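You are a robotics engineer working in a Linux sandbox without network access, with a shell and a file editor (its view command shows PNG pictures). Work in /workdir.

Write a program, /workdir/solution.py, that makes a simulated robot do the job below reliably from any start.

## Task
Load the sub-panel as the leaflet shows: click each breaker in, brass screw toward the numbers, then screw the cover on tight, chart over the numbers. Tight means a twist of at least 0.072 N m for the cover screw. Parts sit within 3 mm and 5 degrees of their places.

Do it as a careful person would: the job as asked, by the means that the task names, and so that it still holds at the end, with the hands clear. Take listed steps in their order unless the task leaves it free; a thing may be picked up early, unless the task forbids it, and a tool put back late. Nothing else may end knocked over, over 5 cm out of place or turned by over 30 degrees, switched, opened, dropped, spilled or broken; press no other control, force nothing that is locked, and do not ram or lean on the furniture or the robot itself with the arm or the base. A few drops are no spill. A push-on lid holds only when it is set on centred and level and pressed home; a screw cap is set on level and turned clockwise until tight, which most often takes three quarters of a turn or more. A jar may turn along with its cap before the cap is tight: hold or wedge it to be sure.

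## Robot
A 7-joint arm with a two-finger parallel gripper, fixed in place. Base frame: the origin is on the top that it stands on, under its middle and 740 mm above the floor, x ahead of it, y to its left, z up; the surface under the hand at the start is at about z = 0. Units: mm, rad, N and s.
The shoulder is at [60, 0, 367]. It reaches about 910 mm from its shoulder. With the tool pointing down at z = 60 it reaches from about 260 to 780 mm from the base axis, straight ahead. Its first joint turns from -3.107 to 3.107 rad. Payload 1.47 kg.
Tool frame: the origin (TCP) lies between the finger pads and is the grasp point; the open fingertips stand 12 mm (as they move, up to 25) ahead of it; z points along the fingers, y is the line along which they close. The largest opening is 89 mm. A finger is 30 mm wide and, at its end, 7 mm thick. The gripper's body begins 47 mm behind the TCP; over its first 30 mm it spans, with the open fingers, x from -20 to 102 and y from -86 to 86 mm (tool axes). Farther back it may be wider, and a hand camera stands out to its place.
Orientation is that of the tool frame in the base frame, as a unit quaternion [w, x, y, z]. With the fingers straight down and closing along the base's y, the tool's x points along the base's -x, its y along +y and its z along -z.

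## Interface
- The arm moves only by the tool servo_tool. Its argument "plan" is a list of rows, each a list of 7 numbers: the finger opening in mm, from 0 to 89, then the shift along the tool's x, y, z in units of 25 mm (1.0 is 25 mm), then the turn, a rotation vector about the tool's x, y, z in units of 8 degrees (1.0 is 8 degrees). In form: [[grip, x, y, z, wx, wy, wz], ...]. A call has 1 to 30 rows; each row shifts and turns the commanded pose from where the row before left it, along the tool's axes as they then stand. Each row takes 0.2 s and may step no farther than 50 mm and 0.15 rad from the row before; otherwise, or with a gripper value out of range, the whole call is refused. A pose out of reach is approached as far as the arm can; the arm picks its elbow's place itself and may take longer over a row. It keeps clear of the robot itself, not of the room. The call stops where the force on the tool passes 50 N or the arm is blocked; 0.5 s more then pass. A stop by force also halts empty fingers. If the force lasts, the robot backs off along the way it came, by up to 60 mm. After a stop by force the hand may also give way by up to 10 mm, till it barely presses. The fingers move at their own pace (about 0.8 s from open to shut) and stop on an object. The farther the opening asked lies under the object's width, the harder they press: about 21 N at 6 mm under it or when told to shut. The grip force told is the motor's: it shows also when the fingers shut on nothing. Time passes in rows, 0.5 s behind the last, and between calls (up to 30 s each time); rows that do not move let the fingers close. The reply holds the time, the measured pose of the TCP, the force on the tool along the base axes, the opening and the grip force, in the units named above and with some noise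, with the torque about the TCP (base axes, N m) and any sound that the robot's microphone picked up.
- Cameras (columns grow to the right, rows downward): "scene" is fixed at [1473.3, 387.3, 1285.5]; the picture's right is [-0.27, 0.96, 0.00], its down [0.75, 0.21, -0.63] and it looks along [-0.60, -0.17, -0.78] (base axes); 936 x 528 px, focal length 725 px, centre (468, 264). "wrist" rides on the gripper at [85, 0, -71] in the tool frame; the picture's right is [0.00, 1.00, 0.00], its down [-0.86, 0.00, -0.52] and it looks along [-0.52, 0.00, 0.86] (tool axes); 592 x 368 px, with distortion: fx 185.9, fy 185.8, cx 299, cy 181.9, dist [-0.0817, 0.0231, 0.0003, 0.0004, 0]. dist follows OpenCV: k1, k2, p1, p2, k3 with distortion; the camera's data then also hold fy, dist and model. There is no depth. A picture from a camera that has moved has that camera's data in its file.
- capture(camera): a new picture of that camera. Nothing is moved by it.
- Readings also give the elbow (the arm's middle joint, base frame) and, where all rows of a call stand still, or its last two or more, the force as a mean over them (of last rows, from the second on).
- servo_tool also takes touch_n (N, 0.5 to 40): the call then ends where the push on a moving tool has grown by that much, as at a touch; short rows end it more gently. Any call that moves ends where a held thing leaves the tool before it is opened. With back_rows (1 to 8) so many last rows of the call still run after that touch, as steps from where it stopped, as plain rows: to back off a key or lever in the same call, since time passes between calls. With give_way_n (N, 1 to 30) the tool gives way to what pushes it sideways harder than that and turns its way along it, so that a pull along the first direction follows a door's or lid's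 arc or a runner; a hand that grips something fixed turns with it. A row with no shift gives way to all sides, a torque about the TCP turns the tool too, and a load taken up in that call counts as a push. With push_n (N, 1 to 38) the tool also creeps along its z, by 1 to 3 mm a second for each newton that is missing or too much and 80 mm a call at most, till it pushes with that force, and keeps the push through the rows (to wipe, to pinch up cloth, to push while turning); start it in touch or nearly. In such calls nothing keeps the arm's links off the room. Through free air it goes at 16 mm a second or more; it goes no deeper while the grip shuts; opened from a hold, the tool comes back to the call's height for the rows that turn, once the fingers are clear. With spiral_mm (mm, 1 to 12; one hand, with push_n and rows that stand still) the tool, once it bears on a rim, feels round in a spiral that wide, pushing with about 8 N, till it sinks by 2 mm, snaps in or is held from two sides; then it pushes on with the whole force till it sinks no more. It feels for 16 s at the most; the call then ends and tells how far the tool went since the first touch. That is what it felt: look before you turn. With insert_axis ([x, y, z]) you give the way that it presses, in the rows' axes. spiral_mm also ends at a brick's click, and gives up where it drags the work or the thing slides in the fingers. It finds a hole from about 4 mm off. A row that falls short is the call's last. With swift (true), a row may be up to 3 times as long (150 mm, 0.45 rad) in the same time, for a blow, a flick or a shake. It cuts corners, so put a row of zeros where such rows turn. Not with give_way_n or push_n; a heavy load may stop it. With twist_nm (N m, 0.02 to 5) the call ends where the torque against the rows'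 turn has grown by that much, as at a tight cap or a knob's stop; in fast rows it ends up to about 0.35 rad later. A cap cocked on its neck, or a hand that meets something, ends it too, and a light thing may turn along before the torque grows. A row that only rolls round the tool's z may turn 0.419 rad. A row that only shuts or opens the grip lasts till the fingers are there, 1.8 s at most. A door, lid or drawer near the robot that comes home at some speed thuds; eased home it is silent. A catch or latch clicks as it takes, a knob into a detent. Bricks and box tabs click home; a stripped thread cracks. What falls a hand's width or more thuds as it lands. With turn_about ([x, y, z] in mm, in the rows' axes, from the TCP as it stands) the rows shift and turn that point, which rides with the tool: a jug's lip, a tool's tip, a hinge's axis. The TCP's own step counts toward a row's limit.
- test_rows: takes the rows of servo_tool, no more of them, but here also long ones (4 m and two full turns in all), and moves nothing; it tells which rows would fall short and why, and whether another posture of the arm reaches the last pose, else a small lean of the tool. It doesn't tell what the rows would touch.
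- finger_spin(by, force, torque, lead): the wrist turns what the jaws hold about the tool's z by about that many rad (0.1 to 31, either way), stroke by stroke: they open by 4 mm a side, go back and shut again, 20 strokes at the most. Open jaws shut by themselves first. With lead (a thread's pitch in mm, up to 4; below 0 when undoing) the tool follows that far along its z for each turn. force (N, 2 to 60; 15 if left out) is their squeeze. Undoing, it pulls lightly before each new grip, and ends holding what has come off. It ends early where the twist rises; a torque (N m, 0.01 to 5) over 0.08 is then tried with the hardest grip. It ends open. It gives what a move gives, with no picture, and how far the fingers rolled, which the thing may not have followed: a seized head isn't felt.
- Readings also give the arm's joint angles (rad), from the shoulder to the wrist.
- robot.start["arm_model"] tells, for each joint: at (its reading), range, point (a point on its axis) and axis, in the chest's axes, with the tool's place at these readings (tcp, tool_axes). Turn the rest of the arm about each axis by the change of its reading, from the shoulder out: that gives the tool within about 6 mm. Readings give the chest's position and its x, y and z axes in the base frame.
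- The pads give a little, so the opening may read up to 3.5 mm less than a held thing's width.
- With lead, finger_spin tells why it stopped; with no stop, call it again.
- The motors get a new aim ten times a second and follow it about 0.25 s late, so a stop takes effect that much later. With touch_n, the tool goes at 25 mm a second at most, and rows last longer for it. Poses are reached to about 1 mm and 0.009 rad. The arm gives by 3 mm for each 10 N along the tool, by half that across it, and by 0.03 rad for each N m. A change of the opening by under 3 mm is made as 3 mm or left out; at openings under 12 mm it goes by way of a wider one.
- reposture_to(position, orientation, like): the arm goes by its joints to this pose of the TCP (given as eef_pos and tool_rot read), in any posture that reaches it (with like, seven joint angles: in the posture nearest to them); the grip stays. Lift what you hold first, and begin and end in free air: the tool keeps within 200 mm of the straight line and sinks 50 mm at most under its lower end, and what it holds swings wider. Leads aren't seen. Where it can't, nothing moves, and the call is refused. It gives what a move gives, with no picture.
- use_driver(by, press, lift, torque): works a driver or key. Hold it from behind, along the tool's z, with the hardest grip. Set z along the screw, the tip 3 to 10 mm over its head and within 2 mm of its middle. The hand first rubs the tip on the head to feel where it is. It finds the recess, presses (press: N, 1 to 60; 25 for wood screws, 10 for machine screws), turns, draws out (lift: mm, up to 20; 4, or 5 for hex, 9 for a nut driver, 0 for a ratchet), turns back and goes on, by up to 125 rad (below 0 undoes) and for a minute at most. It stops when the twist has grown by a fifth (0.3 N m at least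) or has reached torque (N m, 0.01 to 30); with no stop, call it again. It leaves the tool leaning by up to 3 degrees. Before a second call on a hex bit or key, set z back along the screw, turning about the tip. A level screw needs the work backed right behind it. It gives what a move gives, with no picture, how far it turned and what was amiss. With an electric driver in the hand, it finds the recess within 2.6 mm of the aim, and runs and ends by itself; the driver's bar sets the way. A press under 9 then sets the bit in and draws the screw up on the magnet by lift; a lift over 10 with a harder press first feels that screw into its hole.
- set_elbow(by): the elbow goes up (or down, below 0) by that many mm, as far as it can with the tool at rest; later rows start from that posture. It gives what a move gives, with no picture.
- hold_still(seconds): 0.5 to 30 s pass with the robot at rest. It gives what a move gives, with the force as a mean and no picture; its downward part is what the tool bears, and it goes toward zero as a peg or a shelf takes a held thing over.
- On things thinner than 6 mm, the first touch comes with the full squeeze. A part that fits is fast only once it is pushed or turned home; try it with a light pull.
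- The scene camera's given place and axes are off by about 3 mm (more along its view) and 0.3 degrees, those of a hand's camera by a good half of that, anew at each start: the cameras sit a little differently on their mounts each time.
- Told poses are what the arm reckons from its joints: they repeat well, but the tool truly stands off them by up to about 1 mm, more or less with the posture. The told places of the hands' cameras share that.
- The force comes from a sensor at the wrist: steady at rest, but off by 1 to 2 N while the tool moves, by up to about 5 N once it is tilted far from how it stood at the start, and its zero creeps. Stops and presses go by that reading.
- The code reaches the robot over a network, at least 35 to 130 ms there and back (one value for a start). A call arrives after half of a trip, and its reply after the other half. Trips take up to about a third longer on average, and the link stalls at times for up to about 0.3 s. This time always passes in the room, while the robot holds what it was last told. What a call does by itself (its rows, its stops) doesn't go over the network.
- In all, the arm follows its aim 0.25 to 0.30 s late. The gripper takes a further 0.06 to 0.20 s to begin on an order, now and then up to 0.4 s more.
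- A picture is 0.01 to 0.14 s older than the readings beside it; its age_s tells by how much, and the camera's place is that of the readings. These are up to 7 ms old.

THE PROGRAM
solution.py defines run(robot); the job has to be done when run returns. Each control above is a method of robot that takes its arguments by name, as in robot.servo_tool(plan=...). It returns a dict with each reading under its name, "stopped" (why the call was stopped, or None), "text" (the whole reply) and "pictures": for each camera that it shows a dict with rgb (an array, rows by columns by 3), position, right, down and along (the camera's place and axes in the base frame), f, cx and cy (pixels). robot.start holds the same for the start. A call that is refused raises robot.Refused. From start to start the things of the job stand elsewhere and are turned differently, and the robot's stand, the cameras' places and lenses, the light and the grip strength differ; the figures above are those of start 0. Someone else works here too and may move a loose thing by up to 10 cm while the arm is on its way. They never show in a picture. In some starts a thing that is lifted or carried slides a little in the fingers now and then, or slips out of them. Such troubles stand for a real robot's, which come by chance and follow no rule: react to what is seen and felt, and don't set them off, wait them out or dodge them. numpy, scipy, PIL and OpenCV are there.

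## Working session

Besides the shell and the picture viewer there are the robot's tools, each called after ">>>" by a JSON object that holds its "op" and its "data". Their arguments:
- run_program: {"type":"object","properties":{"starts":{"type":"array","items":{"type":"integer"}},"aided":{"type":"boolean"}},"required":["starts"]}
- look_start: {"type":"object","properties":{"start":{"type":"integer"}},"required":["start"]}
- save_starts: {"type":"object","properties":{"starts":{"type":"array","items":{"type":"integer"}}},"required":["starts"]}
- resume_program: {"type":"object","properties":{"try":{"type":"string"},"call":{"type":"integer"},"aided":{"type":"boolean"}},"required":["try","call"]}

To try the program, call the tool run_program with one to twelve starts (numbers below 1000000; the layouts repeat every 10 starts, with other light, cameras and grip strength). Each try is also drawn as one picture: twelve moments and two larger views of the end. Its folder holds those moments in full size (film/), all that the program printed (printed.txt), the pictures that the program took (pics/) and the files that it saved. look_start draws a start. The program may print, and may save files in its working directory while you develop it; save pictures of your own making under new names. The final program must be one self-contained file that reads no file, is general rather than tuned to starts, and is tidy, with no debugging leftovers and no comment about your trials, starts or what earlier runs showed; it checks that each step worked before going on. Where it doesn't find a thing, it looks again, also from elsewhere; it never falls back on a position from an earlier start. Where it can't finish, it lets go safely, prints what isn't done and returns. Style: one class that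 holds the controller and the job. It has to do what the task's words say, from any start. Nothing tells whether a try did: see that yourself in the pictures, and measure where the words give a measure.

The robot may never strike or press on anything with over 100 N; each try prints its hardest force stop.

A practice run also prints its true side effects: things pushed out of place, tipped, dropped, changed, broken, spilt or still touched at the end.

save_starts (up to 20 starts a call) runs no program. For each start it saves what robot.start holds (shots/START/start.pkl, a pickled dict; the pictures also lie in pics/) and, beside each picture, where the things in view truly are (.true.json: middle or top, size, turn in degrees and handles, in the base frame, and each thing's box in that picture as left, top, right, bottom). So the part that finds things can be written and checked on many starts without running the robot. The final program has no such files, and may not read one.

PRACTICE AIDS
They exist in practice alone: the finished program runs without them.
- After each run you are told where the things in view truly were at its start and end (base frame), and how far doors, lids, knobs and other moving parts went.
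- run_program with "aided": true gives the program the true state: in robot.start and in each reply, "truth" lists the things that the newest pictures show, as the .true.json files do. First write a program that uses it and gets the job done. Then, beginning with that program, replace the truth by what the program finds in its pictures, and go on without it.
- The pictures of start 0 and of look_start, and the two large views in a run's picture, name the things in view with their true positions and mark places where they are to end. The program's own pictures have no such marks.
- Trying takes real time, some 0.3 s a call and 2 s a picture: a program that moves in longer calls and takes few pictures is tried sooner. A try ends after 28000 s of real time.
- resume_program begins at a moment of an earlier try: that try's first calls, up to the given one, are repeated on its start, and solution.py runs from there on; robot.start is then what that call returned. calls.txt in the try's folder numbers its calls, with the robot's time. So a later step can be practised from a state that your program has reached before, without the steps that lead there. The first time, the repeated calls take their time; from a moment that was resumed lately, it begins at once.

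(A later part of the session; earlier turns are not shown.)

View /workdir/v/a.png

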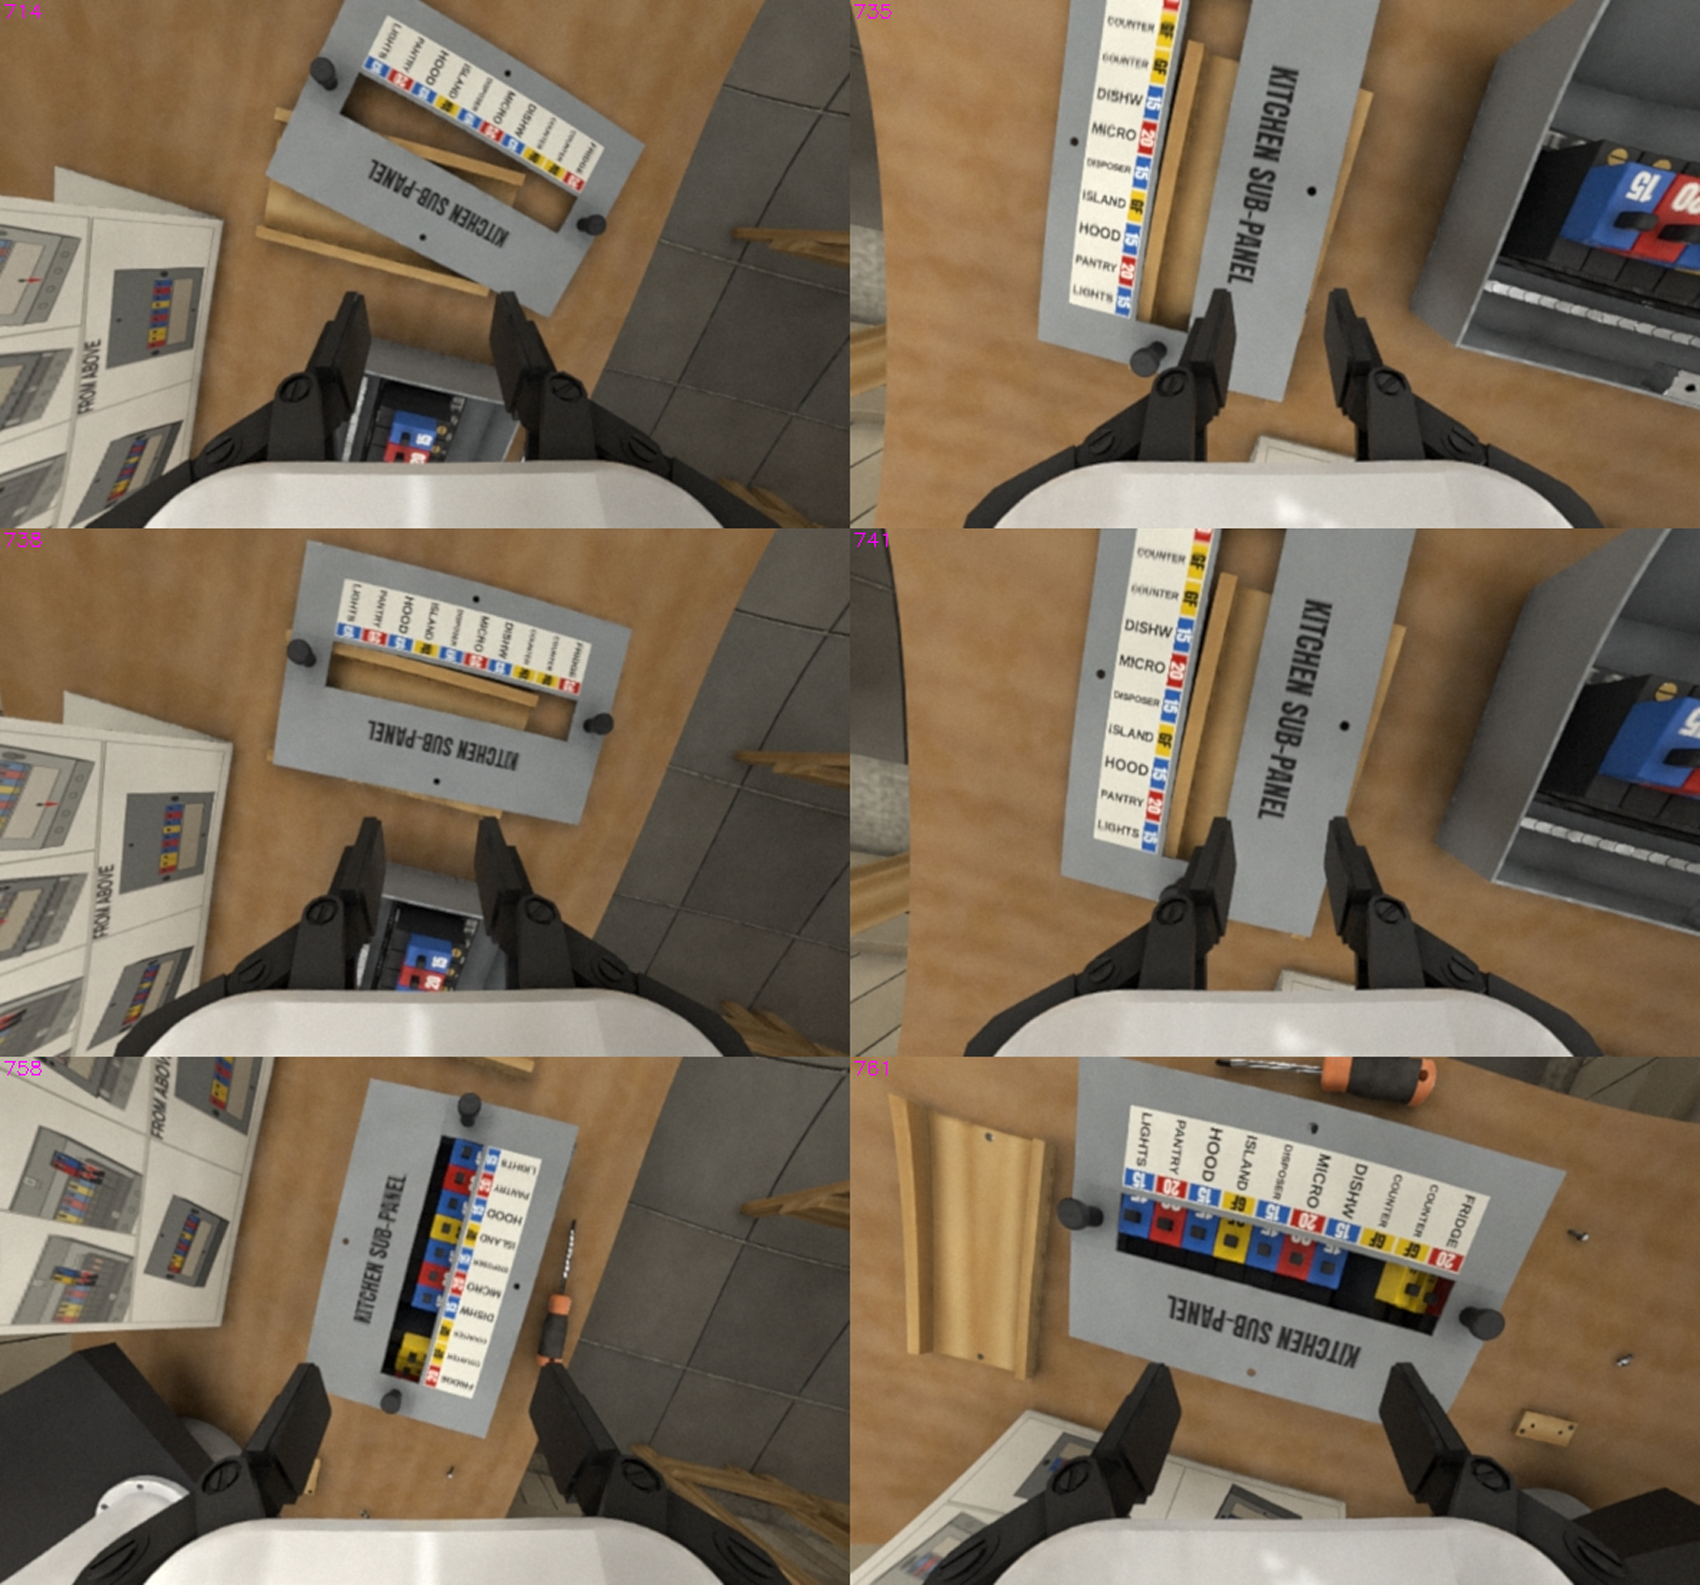

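```bash
cd /workdir/src; cat h_screws.py i_driver.py
```

```text
    # ------------------------------------------------------------------------------------ screws

    def hole(self, side):
        """The mouth of the cover's hole on that side, as near as can be over that of its lug."""
        return (carry(self.cover.pose, [0, LUG * side, 0]) + carry(self.panel.pose, [0, LUG * side, RIM + 2])) / 2

    def see_screw(self, place, radius=25):
        """Looks closely at a place; gives the screw that lies there, or None."""
        views = []
        for side, least in ((80, 0.72), (-80, 0.81)):
            views.append(self.look(place, 150, bearing(place - BASE) + side * DEG))
            score, pose = self.match(views, SCREW_PATTERN, place, radius, 0.5, masks=self.open_masks(views))[0]
            self.log("screw", score, pose[:2, 3], bearing(pose[:3, 0]) / DEG)
            if score < least:
                return None
            place, radius = pose[:3, 3], 18
        return SimpleNamespace(pose=pose @ SCREW_REST, boxes=SCREW)

    def find_screw(self):
        """Finds a screw among the specks on the table; where there is none, looks the table over."""
        self.set_grip(89)
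        for stations, height in (([], 0), (LOW_STATIONS, 220), (MORE_STATIONS + NEAR_STATIONS, 290)):
            if stations:
                views = self.overview(stations, height)
                found = self.match(views, SPECK_PATTERN, (380, 0), 480, 2, 8, 22, self.open_masks(views))
                self.log("specks", np.array([[score, *pose[:2, 3]] for score, pose in found]).ravel())
                self.specks = [pose[:3, 3] for score, pose in found if score > 0.68 and self.inland(pose[:3, 3]) > 5]
            while self.specks:
                try:
                    screw = self.see_screw(self.specks.pop(0))
                except Unreachable:
                    continue
                if screw:
                    return screw
        raise Setback("no screw is in sight")

    def free_screw(self, screw):
        """Lays a screw where it can be taken from above; gives the place."""
        joints, costs = self.pick_costs(screw, SCREW_GRIPS)
        if not np.isfinite(costs.min()):
            raise Setback("no way to take the screw")
        grip, joints = SCREW_GRIPS[costs.argmin()], joints[costs.argmin()]
        moves = np.array(list(product(range(-200, 201, 20), range(-200, 201, 20), [0])))
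        places = np.array([shift(move) @ screw.pose for move in moves])
        places[:, 2, 3] = SCREW_REST[2, 3]
        around = np.array(list(product(range(-30, 31, 6), range(-24, 25, 6), [0])))
        far = np.linalg.norm(moves, axis=1)
        bare = self.bare_table(self.look(screw.pose[:3, 3], 300), screw)(carry(places, around)).all(axis=1)
        bare &= self.distance(places[:, :3, 3]) > 60
        costs = far[bare] / 100 + sum(
            self.grip_costs(places[bare] @ hold.pose, hold.opening, [], None, 8, near)[1]
            for hold, near in ((grip, joints), (SCREW_GRIPS[0], None))) if bare.any() else far + np.inf
        if not np.isfinite(costs.min()):
            raise Setback("no place to lay the screw down")
        place = places[bare][costs.argmin()]
        self.log("free screw", grip.width, grip.pose[:3, 2], place[:3, 3])
        self.take(screw, grip, joints, feel=True)
        self.travel(shift(25 * Z) @ place @ inverse(screw.in_hand))
        self.set_down(place)
        return place[:3, 3]

    def upright_poses(self, point, length, count=36, lean=0.0):
        """Tool poses that hold the held thing tip down on a point, turned all ways about it."""
        tip = turn(Y * np.pi / 2) @ shift(-length * X) @ inverse(self.held.in_hand)
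        tip = turn(unit(np.cross(Z, tip[:3, 2])) * lean) @ tip
        return np.array([flat(point, heading) @ tip for heading in np.arange(count) * 2 * np.pi / count])

    def drop_in(self, side):
        """Feels with the held screw for the hole on that side, and lets it drop in."""
        leans = np.array([0, 6, 12]) * DEG
        poses = np.vstack([self.upright_poses(self.hole(side), 16, 72, lean) for lean in leans])
        room = np.min([self.hand_room(shift(x, y, 0) @ poses, 22) for x, y in product((-3, 3), repeat=2)], axis=0)
        costs = 12 * np.repeat(leans, 72) + 8 / np.maximum(room, 1e-3) + self.postures(poses)[1] / 2
        costs[(room < 2) | (self.hand_room(shift(-8 * Z) @ poses, 22) < 0.3)] = np.inf
        tool = poses[self.travel_best(shift(25 * Z) @ poses, costs + self.jitter(len(poses)))]
        self.log("insert", tool[:3, 2], self.joints, self.opening)
        for offset in PROBES:
            if not self.holding():
                raise Setback("the screw has slipped")
            self.settle(shift(1.1 * offset + 3.5 * Z) @ tool, within=0.3, step=10)
            self.move(shift(-12.5 * Z) @ self.aim, step=1, touch=2)
            self.log("probe", (self.pose - tool)[:3, 3], self.opening)
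            if tool[2, 3] - self.pose[2, 3] > 5.5:
                self.release(0)
                self.move(shift(30 * Z) @ self.aim, step=10)
                return
            self.move(shift((tool[2, 3] + 3.5 - self.aim[2, 3]) * Z) @ self.aim)
        raise Setback("the screw did not find its hole")

    def sound(self, tool, above):
        """Lowers the shut fingers from so far above a pose till they touch; gives that height."""
        self.move(shift(20 * Z) @ tool)
        self.set_grip(0)
        self.move(shift(above * Z) @ tool)
        if not self.move(shift(-6 * Z) @ tool, step=1, touch=2):
            raise Setback("the cover is not where it was")
        height = self.pose[2, 3] - tool[2, 3]
        self.move(shift(20 * Z) @ tool)
        return height

    def feel_head(self, side):
        """How far a screw's head stands over the cover at a hole, and the pose to pinch it in."""
        poses = np.array([downward(self.hole(side) + 25 * Z, heading) for heading in np.arange(12) * 30 * DEG])
        tool = poses[self.travel_best(shift(30 * Z) @ poses, self.jitter(len(poses)))]
        level = self.sound(shift(30 * self.panel.pose[:3, 0]) @ tool, 7)
        top = self.sound(tool, 14)
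        self.log("head", top - level, level)
        return top - level, shift((top - 2.5) * Z) @ tool

    def start_screw(self, side):
        """Finds a screw and stands it in the hole on that side."""
        for count in range(6):
            if (count or self.tries) and self.feel_head(side)[0] > 2.5:
                return
            screw = self.find_screw()
            self.specks.insert(0, screw.pose[:3, 3] * [1, 1, 0])
            joints, costs = self.pick_costs(screw, SCREW_GRIPS[:1])
            if np.isfinite(costs[0]):
                self.take(screw, SCREW_GRIPS[0], joints[0], feel=True)
                self.specks.pop(0)
                self.drop_in(side)
            else:
                self.specks[0] = self.free_screw(screw) * [1, 1, 0]
        raise Setback("no screw stays in the hole")

    def run_down(self, side):
        """Spins the screw in that hole down with the fingers, till its head bears on the cover."""
        stalled = False
        for _ in range(8):
            height, tool = self.feel_head(side)
            if height < 2.5:
                raise Setback("the screw is not in its hole")
            if height < 5.2 and stalled:
                return
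            self.set_grip(22)
            self.settle(tool, step=5)
            self.set_grip(0)
            self.log("grip", self.opening, self.reply["ft_force"])
            self.press(3)
            reply = self.note(self.robot.finger_spin(by=float(min((height - 3) / 0.8 * 2 * np.pi, 31)),
                                                     force=15, torque=0.055, lead=0.8))
            self.log("spin", reply.get("fingers rolled"), reply.get("strokes"), reply["stopped"], (self.pose - tool)[:3, 3])
            stalled = reply["stopped"] or height < 4.5
            self.aim, self.grip = self.pose.copy(), 22.0
            self.move(shift(20 * Z) @ self.aim)
        raise Setback("the screw does not go down")

    # ------------------------------------------------------------------------------------ driver

    def see_driver(self):
        """Looks closely at the driver."""
        before = flat(self.driver.pose[:3, 3] * [1, 1, 0], bearing(self.driver.pose[:3, 0])) @ DRIVER_REST
        self.driver.pose = before
        self.set_grip(89)
        view = self.look(carry(before, 50 * X), 210, bearing(before[:3, 0]), [self.driver])
        agreement = max(self.fit([view], self.driver, DRIVER_PARTS, ON_TABLE, reach=reach) for reach in (7, 3))
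        eye = carry(inverse(self.driver.pose), self.eye(view))
        # The bands show on the handle's top, not at its axis.
        self.driver.pose = self.driver.pose @ shift(14 * (eye[0] - 33) / eye[2] * X)
        self.log("driver", agreement, (inverse(before) @ self.driver.pose)[:3, 3], self.driver.pose[:3, 3])
        if agreement < 0.45:
            raise Setback("the driver is not where it was")

    def freer_pose(self):
        """The nearest pose, well away from the table's edge, in which the driver can be taken from behind."""
        start, grip = self.driver.pose, DRIVER_GRIPS[0]
        heading = bearing(start[:3, 0])
        bare = self.bare_table(self.look(carry(start, -110 * X), 380, heading + np.pi), self.driver)
        poses = np.array([flat([start[0, 3] + x, start[1, 3] + y, 0], heading + angle) @ DRIVER_REST for x, y, angle
                          in product(range(-252, 253, 12), range(-252, 253, 12), np.arange(-2, 3) * 12 * DEG)])
        around = carry(poses, list(product(range(-70, 171, 12), range(-48, 49, 12), [0]))) * [1, 1, 0]
        poses = poses[(bare(around) | (self.distance(around, [self.driver]) < 45)).all(axis=1)]
        ends = [-46 * X, TIP * X]
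        costs = np.linalg.norm(carry(poses, ends) - carry(start, ends), axis=2).sum(axis=1) / 40
        load = box_balls(DRIVER, 12.5, inverse(grip.pose)) + [0, 0, 0, 8]
        room = self.hand_room(poses @ grip.pose, grip.opening, [self.driver], load)
        some = [k for k in np.argsort(costs) if room[k] > 7][:60]
        if some:
            costs = costs[some] + self.grip_costs(poses[some] @ grip.pose, grip.opening, [self.driver], least=7)[1]
            if np.isfinite(costs.min()):
                return poses[some[costs.argmin()]]
        raise Setback("no free place for the driver")

    def shift_driver(self, goal):
        """Moves the lying driver to a pose, just over the table where the way is free."""
        joints, costs = self.pick_costs(self.driver, SHIFT_GRIPS)
        for k in np.flatnonzero(np.isfinite(costs)):
            grip = SHIFT_GRIPS[k]
            costs[k] += self.grip_costs(np.array([goal @ grip.pose]), grip.opening, [self.driver], near=joints[k])[1][0]
        if not np.isfinite(costs.min()):
            raise Setback("no way to shift the driver")
        grip = SHIFT_GRIPS[costs.argmin()]
        self.log("shift", grip.width, grip.pose[:3, 2], (inverse(self.driver.pose) @ goal)[:3, 3])
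        self.take(self.driver, grip, joints[costs.argmin()], slack=3)
        self.driver_places.append(self.driver.origin)
        start, end = shift(10 * Z) @ self.pose, shift(10 * Z) @ goal @ inverse(self.driver.in_hand)
        if angle_between(start, end) < 0.5 and self.hand_room(
                np.linspace(start, end, 12), self.opening, load=self.load).min() > 1:
            self.move(start, end, step=8, swing=0.05)
        else:
            self.travel(shift(15 * Z) @ end)
        self.set_down(goal, 10)

    def take_driver(self):
        """Takes the driver from behind, after making room for the hand where that is needed."""
        for _ in range(3):
            self.see_driver()
            joints, costs = self.pick_costs(self.driver, DRIVER_GRIPS)
            if np.isfinite(costs.min()):
                self.take(self.driver, DRIVER_GRIPS[costs.argmin()], joints[costs.argmin()], slack=3)
                self.driver_places.append(self.driver.origin)
                self.log("took", self.opening, self.driver.grip.pose[:3, 2])
                return
            self.shift_driver(self.freer_pose())
        raise Setback("no way to take the driver")

    def over_screw(self, side):
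        """Stands the held driver over a screw; gives the pose with its tip on the cover, and how far it can turn."""
        poses = self.upright_poses(self.hole(side), TIP)
        first, costs = self.postures(shift(30 * Z) @ poses)
        joints, free, spans = first, np.isfinite(costs), np.zeros(len(poses))
        for k in range(17):
            after, reached = self.solve(np.roll(poses, k, axis=0), joints)
            free &= reached & (np.abs(after - joints).max(axis=1) < 0.5) & (self.arm_room(after) > 5)
            joints, spans = after, np.where(free, k * 10 * DEG, spans)
            costs += free * self.strain(after) / 8
        best = np.argmin(costs - 8 * spans + self.jitter(len(poses)))
        if spans[best] < 100 * DEG:
            raise Unreachable("the driver cannot be turned there")
        self.travel(shift(30 * Z) @ poses[best], first[best])
        return poses[best], spans[best]

    def tip(self):
        return carry(self.pose @ self.driver.in_hand, TIP * X)

    def feel(self, tool, above):
        """Lowers the driver from above a tool pose till it touches; gives how far off the pose that is."""
        self.move(shift((tool[2, 3] + above - self.aim[2, 3]) * Z) @ self.aim, shift(above * Z) @ tool, step=10)
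        if not (self.move(shift(-above * Z) @ tool, step=0.9, touch=2) and self.holding()):
            raise Setback("the driver's tip is not where it should be")
        return (self.pose - tool)[:3, 3]

    def wind(self, angle, zero):
        """Turns the driver clockwise about its tip while pressing it; gives the twist on it.

        zero is what the force reads in free air; it shows in the torque by the sensor's lever.
        """
        axis, rows = self.driver.in_hand[:3, 0], int(abs(angle) / (2.5 * DEG)) + 1
        reply = self.note(self.robot.servo_tool(
            plan=[[self.grip, 0, 0, 0, *(axis * angle / rows / (8 * DEG)).tolist()]] * rows, push_n=9.0,
            insert_axis=axis.tolist(), turn_about=carry(self.driver.in_hand, TIP * X).tolist()))
        self.aim = self.pose.copy()
        if not self.holding():
            raise Setback("the driver has slipped out")
        aside = (np.cross(self.tip() - self.pose[:3, 3], reply["ft_force"] - zero)
                 + np.cross(self.pose[:3, :3] @ SENSOR, zero))
        return reply["torque"][2] - aside[2] / 1000

    def turn_tight(self, span, zero, face):
        """Turns the screw under the driver by that angle at most; tells whether it came tight.

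        A tip that sinks to the height of the cover's face has slid off the screw.
        """
        slack, twists, turned = np.mean([self.wind(0, zero) for _ in range(3)]), [0.0], 0.0
        while turned < span and min(twists[-2:]) < TIGHT and self.tip()[2] > face:
            step = (4 if twists[-1] > 0.09 else 8) * DEG
            twists.append(self.wind(step, zero) - slack)
            turned += step
        self.log("twists", turned / DEG, slack, zero, twists, self.tip(), self.reply.get("heard"))
        tight = min(twists[-2:]) >= TIGHT and self.tip()[2] > face
        for _ in range(8 * int(twists[-1] > 0.06)):
            if self.wind(-3 * DEG, zero) - slack < 0.06:
                break
        self.press(1, self.driver.in_hand[:3, 0])
        self.move(shift(25 * Z) @ self.pose, step=4)
        return tight

    def find_recess(self, side, tool):
        """Feels with the driver for the recess of the screw on that side, and leaves the tip in it.

        Each touch tells cover, head or recess by its height; that narrows down where the screw is.
        """
        level = self.feel(shift(-25 * side * self.panel.pose[:3, 1]) @ tool, 14)[2]
        tool = shift(level * Z) @ tool
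        grid = np.array(list(product(np.arange(-16, 16.1, 0.25), np.arange(-7, 7.1, 0.25))))
        odds = np.exp(-(grid ** 2).sum(axis=1) / 5) + 0.03 * np.exp(-((grid / [9, 3]) ** 2).sum(axis=1))
        places = grid @ [unit(np.cross(tool[:3, 1], Z)), tool[:3, 1] * [1, 1, 0]]
        for _ in range(45):
            touch = places[odds.argmax()] + self.feel(shift(places[odds.argmax()]) @ tool, 8)
            apart = np.linalg.norm((places - touch)[:, :2], axis=1)
            cover, head = ramp(apart, 5, 6.8), ramp(apart, 0.5, 1.7) * (1 - ramp(apart, 4.8, 6))
            odds *= 0.03 + (cover if touch[2] < 0.8 else head if touch[2] > 3.3 else 0.4 * (1 - cover - head))
            odds /= odds.sum()
            if 0.8 <= touch[2] <= 3.3 and odds[apart < 2].sum() > 0.3:
                self.log("recess", _, level, touch)
                error = (self.hole(side) - self.tip()) * [1, 1, 0] - level * Z
                self.keep(inverse(self.pose) @ shift(error) @ self.pose @ self.driver.in_hand)
                return
        raise Setback("the driver did not find the screw's recess")

    def tighten(self, side):
        """Turns the screw on that side tight with the driver."""
        if not self.held:
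            self.take_driver()
        for _ in range(6):
            tool, span = self.over_screw(side)
            zero = self.rest(1.5)
            self.find_recess(side, tool)
            if self.turn_tight(span, zero, self.hole(side)[2]):
                return
        raise Setback("the screw does not come tight")

    def return_driver(self):
        """Lays the driver back where it was found."""
        if self.held:
            self.put_back()
        ends = [-46 * X, TIP * X]
        for _ in range(4):
            self.see_driver()
            if np.abs(carry(self.driver.pose, ends) - carry(self.driver_places[0], ends)).max() < 20:
                return
            self.shift_driver(self.driver_places[0])
        raise Setback("the driver is not back in its place")
```

```bash
cd /workdir/src; cat d_find.py; grep -n "GRIPS\|DRIVER_REST\|RESTS" -A3 a2_image.py | sed -n 1,80p
```

```text
    # ------------------------------------------------------------------------- finding the things

    def open_masks(self, views, without=()):
        """For each view, where it shows neither the hand nor one of the known things."""
        masks = [view.free.copy() for view in views]
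        for view, mask in zip(views, masks):
            for pose, boxes in self.obstacles(without):
                ends = carry(pose, corners(boxes))
                self.blot(view, np.linspace(ends[:, None], ends, 5).reshape(-1, 3), mask)
        return masks

    def shown(self, views, hue, points, without=()):
        """The mean of a hue where the views show the points; with no hue, the share that they show."""
        values = []
        for view in views:
            pixels = self.project(view, points)
            seen = sample(view.free, pixels) > 0.99
            for screen in self.obstacles(without):
                seen &= ~hidden(self.eye(view), points, *screen)
            values += (sample(view.hues[hue], pixels)[seen] if hue else seen).tolist()
        return sum(values) / max(len(values), 1)

    def fit_breaker(self, views, breaker, play=ON_TABLE, frame=None, reach=6):
        """Fits a breaker and tells which end has the brass screw; gives how well it agrees."""
        parts = [("black", BREAKER[0]), (breaker.colour, BREAKER[1])]
        agreement = self.fit(views, breaker, parts, play, frame, reach)
        ends = [breaker.pose, breaker.pose @ turn(Z * np.pi)]
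        signs = []
        for end in ends:
            toggle = carry(end, list(product((-2, 2), (5, 7, 9), (72.5,))))
            brass = carry(end, list(product((-2, 0, 2), (-31, -29, -27), (47.5,))))
            signs.append(self.shown(views, "black", toggle, [breaker]) - self.shown(views, "black", brass, [breaker]))
        breaker.pose, breaker.sure = ends[int(np.argmax(signs))], abs(signs[0] - signs[1])
        head = carry(breaker.pose, list(product((-11, 0, 11), (-18, -9, 0, 9, 18), (50, 55, 60))))
        return agreement * ramp(self.shown(views, breaker.colour, head, [breaker]), 0.2, 0.5)

    def find_breakers(self, views):
        """Finds the loose breakers; tells whether all that are still needed are there."""
        self.breakers, guesses, wanted = [], [], ORDER[self.filled:]
        masks = self.open_masks(views)
        for colour, rest in product(sorted(set(wanted)), RESTS):
            pattern = [(colour if hue == "head" else hue, *row) for hue, *row in BREAKER_PATTERNS[rest]]
            for score, pose in self.match(views, pattern, (400, 0), 480, 3, 8, 16, masks):
                guess = SimpleNamespace(pose=pose @ RESTS[rest], boxes=BREAKER, colour=colour, rest=rest)
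                if score > 0.64:
                    guesses.append((score + self.fit_breaker(views, guess, reach=4), guess))
        for merit, guess in sorted(guesses, key=lambda pair: -pair[0]):
            core = carry(guess.pose, list(product((0,), (-15, 0, 15), (10, 30, 55))))
            known = [other.colour for other in self.breakers].count(guess.colour)
            doubted = any(np.linalg.norm(carry(guess.pose, 32 * Z) - place) < 12 for place in self.doubted)
            if merit > 1.3 and self.distance(core).min() > 3 and known < wanted.count(guess.colour) and not doubted:
                self.breakers.append(guess)
        return len(self.breakers) == len(wanted)

    def likeness(self, views, gains, pose):
        """The sum of the gains over the body, the head and the edges of a breaker in that pose."""
        points, total = carry(pose, BREAKER_CORNERS), 0.0
        for view, gain in zip(views, gains):
            eye, canvas = self.eye(view), np.zeros(view.free.shape, np.uint8)
            pixels = np.int32(8 * self.project(view, points)).reshape(3, 8, 2)
            farthest = np.linalg.norm(points - eye, axis=1).reshape(3, 8).argmax(axis=1)
            for part in (0, 1, 2)[::1 if (eye - pose[:3, 3]) @ pose[:3, 2] > 46 else -1]:
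                cv2.fillConvexPoly(canvas, cv2.convexHull(pixels[part]), 1 + part % 2, shift=3)
                cv2.polylines(canvas, pixels[part, NEAR_EDGES[farthest[part]]], False, 3, shift=3)
            x, y, width, height = cv2.boundingRect(canvas)
            total += np.choose(canvas[y:y + height, x:x + width], gain[:, y:y + height, x:x + width]).sum()
        return total

    def fit_stray(self, views, colour, place):
        """A list of the breaker in any pose, if one is found by trial round a place."""
        gains = []
        for view, mask in zip(views, self.open_masks(views)):
            level = cv2.GaussianBlur(np.log(view.rgb.mean(axis=2) + 0.035), (0, 0), 1.0)
            steep = ramp(np.hypot(*np.gradient(level)), 0.015, 0.06)
            gains.append(view.free * np.array([0 * steep, view.hues["black"] * (1 + 0.8 * mask) - 1 - 0.3 * steep,
                                               3 * view.hues[colour] - 1.2, 3 * steep - 1.5]))
        core = list(product((-8, 8), (-33, 0, 33), (5, 23, 41))) + list(product((-8, 8), (-17, 17), (58,)))

        def tried(poses):
            points = carry(np.array(poses), core)
            sunk = ((self.distance(points) < 0.5) | (points[..., 2] < 0)).sum(axis=1)
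            return [(self.likeness(views, gains, pose) - 25 * len(views) * count, pose)
                    for pose, count in zip(poses, sunk)]

        def best(rivals, count):
            return sorted(rivals, key=lambda rival: -rival[0])[:count]

        anchors = [(self.patch(views, hue, place, 45)[1], height) for hue, height in ((colour, 54), ("black", 23))]
        spins = Rotation.random(800, random_state=self.random).as_rotvec()
        family = [rival for point, height in anchors for rival in best(tried(
            [shift(point) @ turn(spin) @ shift(-height * Z) for spin in spins]), 24)]
        for size in np.geomspace(1, 0.08, 40):
            changes = self.random.normal(0, size, (10, 6)) * [4, 4, 12, 0.3, 0.3, 0.3]
            changes *= self.random.random(changes.shape) < 0.5
            family = best([best([rival] + tried([nudge(shift(carry(rival[1], 54 * Z)), change) @ rival[1]
                                                 for change in changes]), 1)[0]
                           for rival in family], max(len(family) - 1, 3))
        self.log("stray", colour, [rival[0] for rival in family])
        stray = SimpleNamespace(pose=family[0][1], boxes=BREAKER, colour=colour, rest="askew")
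        apart = (self.distance(carry(stray.pose, core)) > 0).mean() > 0.7
        return [stray] if family[0][0] > 200 * len(views) and apart else []

    def seated_heads(self):
        """The colour and the box of each head in the panel."""
        return list(zip(ORDER, self.panel.boxes[len(PANEL) + 1::3]))

    def patch(self, views, hue, centre, radius):
        """How plainly the views show a patch of that hue that belongs to no known thing, and where."""
        masks = self.open_masks(views, [] if hue == "black" else [self.panel])
        for (view, mask), (colour, head) in product(zip(views, masks), self.seated_heads()):
            if colour == hue:
                self.blot(view, carry(self.panel.pose, corners(np.add(head, [-4, 4] * 3))), mask)
        line, found = np.arange(-radius, radius + 1, 3.0), []
        for height in range(15, 100, 14):
            points = np.dstack([*np.meshgrid(line + centre[0], line + centre[1]), np.full((len(line),) * 2, height)])
            shown, known = self.layer(views, masks, [hue], points)
            scores = cv2.blur(shown[..., 0] * known * (self.inland(points) > 15), (7, 7))
            found.append((scores.max(), points.reshape(-1, 3)[scores.argmax()]))
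        return max(found, key=lambda pair: pair[0])

    def find_strays(self, views):
        """Finds breakers that have fallen askew, against others or into the panel, by head or body."""
        wanted = ORDER[self.filled:]
        for hue, colour in [(hue or colour, colour) for hue in (None, None, "black") for colour in sorted(set(wanted))]:
            if [other.colour for other in self.breakers].count(colour) == wanted.count(colour):
                continue
            score, place = self.patch(views, hue, (400, 0), 480)
            self.log("stray head", hue, score, place)
            if score < 0.25:
                continue
            unknown = SimpleNamespace(pose=shift(place * [1, 1, 0]), boxes=[(-45, 45, -45, 45, 0, 90)], colour=None)
            self.breakers.append(unknown)
            try:
                close = [self.look(place, 220, bearing(place - BASE) + side * DEG, [unknown], -10 * DEG)
                         for side in (-135, -45, 45, 135)]
            finally:
                self.breakers.pop()
            self.breakers += self.fit_stray(close, colour, place)
        return len(self.breakers) == len(wanted)

    def fit_panel(self, views, play=ON_TABLE, **options):
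        parts = PANEL_PARTS + [("copper", stab) for stab in STABS[self.filled:]]
        if self.filled == len(ORDER):
            parts += self.seated_heads()
        return self.fit(views, self.panel, parts, play, **options)

    def find_panel(self, views):
        slots = [("orange", 0.15, 17, [stab[:4]]) for stab in STABS[self.filled:]] + [
            (colour, 0.25, 80, [(x - 10, x + 10, -19, 19)]) for colour, x in zip(ORDER, SLOTS[:self.filled])]
        score, pose = self.match(views, PANEL_PATTERN + slots, (500, 0), 550, 5)[0]
        self.log("find panel", score)
        if score > 0.75:
            self.panel = SimpleNamespace(pose=pose, boxes=self.panel.boxes if self.panel else PANEL)
        return score > 0.75 and self.fit_panel(views, reach=4) > 0.4

    def find_leaflet(self, views):
        _, pose = self.match(views, LEAFLET_PATTERN, (450, 0), 550, 8)[0]
        self.leaflet = SimpleNamespace(pose=pose @ BOARD, boxes=LEAFLET)
        return self.fit(views, self.leaflet, [("white", (-210, 210, 0, 306, 0, 0))], ON_TABLE) > 0.35

    def find_table(self, views):
        score, pose = self.match(views, TABLE_PATTERN, (450, 0), 450, 12)[0]
        pose = pose @ turn(Z * np.pi * (pose[:3, 0] @ (pose[:3, 3] - BASE) < 0))
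        self.table = SimpleNamespace(pose=pose, boxes=[])
        self.fit(views, self.table, [("wood", TABLE)], ON_TABLE)
        self.log("table", score, self.table.pose[:2, 3], bearing(self.table.pose[:3, 0]) / DEG)
        side = np.sign(carry(inverse(pose), self.leaflet.pose[:3, 3])[1])
        self.walls = [(self.table.pose @ np.diag([1, side, 1, 1]), WALLS)] if score > 0.65 else []
        return score > 0.65

    def fit_cover(self, views, play=(20, 20, 5, 0.1, 0.1, 0.2), **options):
        window = [("wood", WINDOW)] if self.cover.pose[2, 3] < 40 else []
        return self.fit(views, self.cover, COVER_PARTS + window, play, **options)

    def find_cover(self, views):
        """Finds the cover on its tray or, failing that, where it has come to lie on the panel."""
        known, fits = self.cover, []
        for height in (18, 45, 76):
            pattern = [(hue, weight, height, shapes) for hue, weight, shapes in COVER_PATTERN]
            score, pose = self.match(views, pattern, (600, 50), 600, 5)[0]
            self.cover = SimpleNamespace(pose=shift(height * Z) @ pose, boxes=COVER)
            agreement = max(self.fit_cover(views, reach=reach) for reach in (14, 8, 5))
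            self.log("find cover", height, score, agreement, self.cover.pose[:3, 3], self.cover.pose[2, :2] / DEG)
            fits += [(agreement, self.cover)] if score > 0.65 and agreement > 0.45 else []
        self.cover = max(fits, key=lambda pair: pair[0])[1] if fits else known
        return bool(fits)

    def find_driver(self, views):
        score, pose = self.match(views, DRIVER_PATTERN, (500, 0), 500, 4)[0]
        if score > 0.75:
            self.driver = SimpleNamespace(pose=pose @ DRIVER_REST, boxes=DRIVER)
        return score > 0.75

    def look(self, target, distance, heading=None, without=(), lean=15 * DEG):
        """Takes a picture of a place from about that distance; at the usual lean, from right above."""
        options = np.array(list(product(np.arange(12) * 30 * DEG, np.array([-20, 0, 20, 40, 60]) * DEG,
                                        (1, 1.25, 1.6))))
        poses = np.array([downward(target, side, slant) @ shift(-EYE - GAZE * distance * far)
                          for side, slant, far in options])
        costs = 2 * np.abs(options[:, 1] - lean) + 2 * options[:, 2] + self.jitter(len(poses))
        if heading is not None:
            costs += 3 * (1 - np.cos(options[:, 0] - heading))
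        costs[self.hand_room(poses, self.grip, load=self.load) < 20] = np.inf
        costs[poses[:, 2, 3] < 50] = np.inf
        for screen in self.obstacles(without):
            costs += 3 * hidden(target + 5 * Z, carry(poses, EYE), *screen)
        self.travel_best(poses, costs)
        return self.snap()

    def overview(self, stations, height=340):
        """Pictures from stations round the robot, each (distance, bearing, lean)."""
        views = []
        for distance, side, lean in stations:
            poses = np.array([downward(BASE + carry(turn(Z * side * DEG), [distance, 0, height + rise]),
                                       side * DEG, lean * DEG) for rise in (0, 40, 80, 130)])
            blocked = self.hand_room(poses, 89) < 25
            try:
                self.travel_best(poses, np.where(blocked, np.inf, [0, 1, 2, 3]))
            except Unreachable:
                continue
            if self.grip < 89:
                self.set_grip(89)
            views.append(self.snap())
        if not views:
            raise Unreachable("the hand has no way to where it can look over the table")
        return views

    def search(self, what, *finders):
        """Looks over the table, and again from elsewhere, till all finders have found their things."""
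        views = []
        for stations in (NEAR_STATIONS + FAR_STATIONS, MORE_STATIONS):
            views += self.overview(stations)
            if all([finder(views) for finder in finders]):
                return views
        raise Setback(f"did not find {what}")

    def survey(self):
        """Finds everything, and measures on the panel how the camera sits on the hand."""
        self.move(shift(Z * max(370 - self.pose[2, 3], 0)) @ self.aim)
        views = self.search("the panel, its cover, the driver, the leaflet or the table's edges",
                            self.find_panel, self.find_leaflet, self.find_cover, self.find_driver, self.find_table)
        middle = carry(self.panel.pose, 30 * Z)
        outward = bearing(middle - BASE)
        close = [self.look(middle, distance, outward + side * DEG)
                 for side, distance in ((45, 260), (130, 190), (-130, 220), (-45, 170))]
        self.mount = np.eye(4)
        if self.fit_panel(close, reach=6, calibrate=True) < 0.5:
            raise Setback("the panel does not show as expected")
        self.find_leaflet(views)
        self.find_cover(views)
        self.find_table(views)
        if not self.find_breakers(views):
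            self.find_breakers(views + self.overview(MORE_STATIONS))

    def look_again(self):
        """After a setback, when things may lie elsewhere: finds them anew."""
        views = self.overview(NEAR_STATIONS + FAR_STATIONS)
        for thing, fitter, finder in ((self.panel, self.fit_panel, self.find_panel),
                                      (self.cover, self.fit_cover, self.find_cover)):
            before = thing.pose
            agreement = fitter(views, reach=3)
            self.log("again", agreement, (inverse(before) @ thing.pose)[:3, 3])
            if agreement < 0.6 or np.linalg.norm(thing.pose[:3, 3] - before[:3, 3]) < 2:
                thing.pose = before
            if agreement < 0.6:
                finder(views)
        self.find_driver(views)
        if not (self.find_breakers(views) or self.find_strays(views)):
            views += self.overview(MORE_STATIONS)
            if not self.find_breakers(views):
                self.find_strays(views)
        self.doubted = []
        self.log("breakers", len(self.breakers), "of", len(ORDER) - self.filled)
70:RESTS = {"lying": shift(-32, 0, 12.2) @ turn(Y * np.pi / 2), "upright": np.eye(4),
71-         "on end": shift(-32, 0, 37.5) @ turn(Y * np.pi / 2) @ turn(Z * np.pi / 2)}
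72:SCREW_REST, DRIVER_REST = shift(0, 0, 4.4) @ turn(Y * 9.5 * DEG), shift(0, 0, 15) @ turn(Y * 4 * DEG)
73-BOARD = shift(0, -96, 0) @ turn(X * np.pi / 3)
74-BREAKER_CORNERS = corners(BREAKER)
75-NEAR_EDGES = np.array([[(a, b) for a in range(8) for b in range(a) if a ^ b in (1, 2, 4) and far not in (a, b)]
--
154:        grips.append(SimpleNamespace(pose=inverse(DRIVER_REST) @ pose, opening=48, width=HANDLE,
155-                                     cost=8 * (60 * DEG - lean) + (29 - x) / 14))
156-    return grips
157-
--
164:        frame = shift(carry(DRIVER_REST, x * X)) @ turn(X * roll) @ turn(Y * pitch)
165-        depth = (frame[2, 3] - 1.5 - (width / 2 + 12) * abs(frame[2, 1]) - 15 * abs(frame[2, 0])) / frame[2, 2]
166-        pose = frame @ grip_pose((25 - min(depth, 10)) * Z, -Z, way * Y)
167:        grips.append(SimpleNamespace(pose=inverse(DRIVER_REST) @ pose, opening=width + 12, width=width,
168-                                     cost=x / 60 + 3 * abs(roll) + 2 * abs(pitch)))
169-    return grips
170-
--
172:GRIPS, STRIP_GRIPS, KNOB_GRIPS = breaker_grips(), strip_grips(), knob_grips()
173:SCREW_GRIPS, DRIVER_GRIPS, SHIFT_GRIPS = screw_grips(), driver_grips(), shift_grips()
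174-
175-# Offsets at which a hole or a recess is felt for, the nearest first.
176-PROBES = sorted((np.array([i + j / 2, j * 0.866, 0]) for i, j in product(range(-3, 4), repeat=2)),
```

```bash
cd /workdir/runs; cat 035*/log.txt 036*/log.txt 046*/log.txt 047*/log.txt 050*/log.txt | grep SETBACK | sed 's/^[0-9]* t[0-9]* //' | sed 's/row [0-9]*/row/' | cut -c1-110 | sort | uniq -c | sort -rn; ls -d 035* 036* 046* 047* 050* | wc -l; cat /workdir/dev/wrap.py
```

```text
     37 SETBACK the arm was stopped: stopped in row: the held thing left the tool; the commanded pose is now the measu
     15 SETBACK the fingers shut on the wrong width
     15 SETBACK the fingers met something
     15 SETBACK no place to lay the screw down
      9 SETBACK the arm was stopped: the held thing left the tool; the commanded pose is now the measured one
      8 SETBACK something lies in the way
      7 SETBACK no blue breaker is in sight
      5 SETBACK the screw does not go down
      5 SETBACK no way to shift the driver
      4 SETBACK the cover is not where it was
      4 SETBACK a breaker is not where it was
      3 SETBACK no free place for the driver
      2 SETBACK the arm fell short
      2 SETBACK no yellow breaker is in sight
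      2 SETBACK no way to take the screw
      1 SETBACK the driver did not find the screw's recess
      1 SETBACK the breaker would not stand where it can be taken
      1 SETBACK the breaker did not click in
      1 SETBACK the arm was stopped: the force on the tool passed its limit at 75 N (the readings are from after the s
      1 SETBACK the arm was stopped: stopped in row: the arm was blocked (forearm on something outside); the commanded
      1 SETBACK no way to take the breaker
      1 SETBACK did not find the panel, its cover, the driver, the leaflet or the table's edges
      1 SETBACK a pose is out of reach
42


# ---- development wrapper ----
import pickle, base64, time, traceback
class Counter:
    def __init__(s, robot, start, n):
        s._r, s.start, s.n, s.Refused, s.caps, s.truth = robot, start, n, robot.Refused, 0, None
    def __getattr__(s, name):
        f = getattr(s._r, name)
        def call(**k):
            r = f(**k)
            s.n += 1
            print(s.n, name, {a: (b if a != 'plan' else (len(b), np.round(np.sum(b, 0)[1:4] * 25, 1).tolist(), b[-1][0])) for a, b in k.items() if a not in ('like', 'orientation', 'position')},
                  *[f"{a}={r[a]}" for a in ('t', 'eef_pos', 'ft_force', 'torque', 'opening', 'heard', 'stopped') if r.get(a) is not None], 'q', np.round(r.get('joint angles', [0]), 2), *(['like', np.round(k['like'], 2), 'to', np.round(k['position'])] if 'like' in k else []), file=CALLS, flush=True)
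            if name == 'capture':
                s.caps += 1; s.truth = r.get('truth'); s.pic = r['pictures']
            return r
        return call
class Dev(SubPanelJob):
    def state(s): return {k: v for k, v in vars(s).items() if k not in ('robot', 'reply')}
    def checkpoint(s, count=None):
        if count is not None:
            if count < getattr(s, 'stage', s.filled + 1 if s.panel else 0): return 99
            s.stage = count
        pickle.dump((s.robot.n, s.state()), open(f'ck_{s.robot.n}.pkl', 'wb')); s.log('CHECKPOINT', s.robot.n, 'stage', count); return 0
    def snap(s):
        v = super().snap(); pic = dict(s.robot.pic['wrist']); pic['rgb'] = cv2.imencode('.png', np.asarray(pic['rgb']))[1]
        pickle.dump({'pic': pic, 'state': s.state(), 'truth': s.robot.truth}, open(f'v{s.robot.n:04d}.pkl', 'wb')); return v
    def log(s, *items):
        print(f"{s.robot.n} t{s.reply['t']:.0f}", *(np.round(i, 2) if isinstance(i, (float, list, np.ndarray)) else i for i in items), file=LOG, flush=True)
def run(robot):
    global LOG, CALLS
    CALLS = open('trace.txt', 'w')
    LOG = open('log.txt', 'w'); np.set_printoptions(suppress=True, linewidth=200)
    n, state = pickle.loads(base64.b64decode(STATE)) if STATE else (0, None)
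    start = robot.start
    if state:
        start = {**MODEL, **start}
        if 'eef_pos' not in start: start.update(robot.hold_still(seconds=0.5)); n += 1
    j = Dev(Counter(robot, start, n))
    if state: vars(j).update(state); j.note(start)
    if j.cover: j.cover.boxes = COVER
    t0 = time.time()
    try:
        globals().get('experiment', Dev.work)(j)
    except Exception:
        print(traceback.format_exc()[-200:]); j.log(traceback.format_exc())
    j.log('END', time.time() - t0, time.process_time())
    print('filled', j.filled, 'calls', j.robot.n)
```

```bash
cd /workdir/runs; for f in 035*/ 036*/ 046*/ 047*/ 050*/; do grep -h "left the tool\|leaves the tool\|slipped\|no longer" $f/trace.txt | awk -v f=$f '{s=$0; match(s,/eef_pos=\[[^]]*\]/); p=substr(s,RSTART,RLENGTH); match(s,/opening=[0-9.]*/); printf "%s %s %s %s %s\n", f,$1,$2,p,substr(s,RSTART,RLENGTH)}'; done | head -60; grep -h stopped= 047*/trace.txt | sed 's/.*stopped=//; s/row [0-9]*/row/; s/ q \[.*//' | cut -c1-70 | sort | uniq -c | sort -rn | head
```

```text
035_start63/ 216 servo_tool eef_pos=[408.3, -304.3, 98.8] opening=8.7
035_start63/ 220 reposture_to eef_pos=[405.6, -348.9, 97.5] opening=0.0
035_start63/ 343 servo_tool eef_pos=[636.6, 50.3, 179.3] opening=25.2
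035_start64/ 149 servo_tool eef_pos=[237.9, 65.0, 107.9] opening=31.3
035_start65/ 139 reposture_to eef_pos=[535.7, 222.0, 51.3] opening=0.3
035_start65/ 337 servo_tool eef_pos=[584.7, 161.4, 157.3] opening=4.3
035_start65/ 511 servo_tool eef_pos=[380.9, -125.7, 91.9] opening=23.2
035_start65/ 718 servo_tool eef_pos=[587.3, 190.3, 153.2] opening=0.0
035_start66/ 361 servo_tool eef_pos=[372.4, 13.3, 77.3] opening=0.0
035_start66/ 453 servo_tool eef_pos=[459.1, -236.1, 60.3] opening=1.5
035_start69/ 194 reposture_to eef_pos=[245.2, -282.2, 97.3] opening=0.0
035_start69/ 273 reposture_to eef_pos=[353.2, -174.8, 100.0] opening=0.0
035_start69/ 418 servo_tool eef_pos=[528.1, 264.3, 150.8] opening=0.0
035_start69/ 451 servo_tool eef_pos=[473.2, 368.5, 49.4] opening=30.0
035_start69/ 453 servo_tool eef_pos=[473.7, 369.2, 52.1] opening=0.0
035_start69/ 584 reposture_to eef_pos=[477.8, 305.0, 102.5] opening=13.3
036_start73/ 601 servo_tool eef_pos=[690.4, 216.9, 106.8] opening=0.0
036_start78/ 385 servo_tool eef_pos=[415.1, -264.3, 92.7] opening=9.3
046_start80/ 487 reposture_to eef_pos=[425.5, -105.2, 103.0] opening=0.0
046_start80/ 796 servo_tool eef_pos=[426.4, -228.8, 48.3] opening=0.0
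046_start82/ 237 servo_tool eef_pos=[65.5, -351.4, 97.6] opening=0.0
046_start82/ 475 servo_tool eef_pos=[267.3, -175.9, 55.5] opening=23.6
046_start82/ 720 servo_tool eef_pos=[371.8, -232.3, 113.2] opening=0.0
046_start82/ 1126 servo_tool eef_pos=[452.5, -389.9, 105.0] opening=0.0
046_start84/ 213 servo_tool eef_pos=[459.6, -95.4, 67.3] opening=24.7
046_start84/ 310 servo_tool eef_pos=[463.0, -102.6, 124.4] opening=25.8
046_start85/ 428 servo_tool eef_pos=[489.6, -151.5, 155.6] opening=22.6
046_start86/ 245 reposture_to eef_pos=[371.8, 18.2, 85.9] opening=0.0
046_start86/ 303 servo_tool eef_pos=[379.7, -279.6, 92.1] opening=27.6
046_start86/ 615 servo_tool eef_pos=[476.1, -172.4, 114.9] opening=14.1
046_start87/ 97 servo_tool eef_pos=[535.5, -33.7, 184.8] opening=0.0
046_start87/ 594 servo_tool eef_pos=[392.0, -86.3, 95.1] opening=9.2
046_start87/ 799 servo_tool eef_pos=[449.8, -174.9, 101.1] opening=14.7
046_start87/ 859 servo_tool eef_pos=[397.8, -293.3, 92.1] opening=14.0
046_start87/ 1097 reposture_to eef_pos=[284.7, -272.4, 85.1] opening=0.0
046_start87/ 1848 servo_tool eef_pos=[539.8, -236.5, 53.2] opening=0.0
046_start88/ 90 servo_tool eef_pos=[340.5, -201.3, 91.3] opening=18.8
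046_start88/ 376 servo_tool eef_pos=[313.6, -339.2, 93.5] opening=9.2
046_start88/ 521 servo_tool eef_pos=[387.3, -149.6, 94.2] opening=0.0
046_start89/ 231 servo_tool eef_pos=[224.5, -302.8, 97.9] opening=18.7
046_start89/ 504 servo_tool eef_pos=[342.7, 252.5, 81.3] opening=23.1
046_start89/ 1059 servo_tool eef_pos=[593.4, 252.6, 155.5] opening=18.7
047_start91/ 272 reposture_to eef_pos=[410.9, -49.9, 96.6] opening=4.5
047_start91/ 326 servo_tool eef_pos=[515.6, 189.5, 159.7] opening=16.3
047_start91/ 547 reposture_to eef_pos=[420.5, 192.2, 119.8] opening=0.0
047_start92/ 441 servo_tool eef_pos=[258.2, -88.4, 53.0] opening=0.0
050_start109/ 644 servo_tool eef_pos=[366.4, -130.5, 48.7] opening=0.0
    756 stopped in row: the force on the tool changed by as much as was asked;
     20 the twist at the wrist rose to the torque asked for
      2 the held thing left the tool; the commanded pose is now the measured o
      2 stopped in row: the held thing left the tool; the commanded pose is no
      1 the grip shut on nothing
      1 it turns too hard, or the strokes slip, at about 0.04 N m
      1 it turns too hard, or the strokes slip, at about 0.01 N m
```

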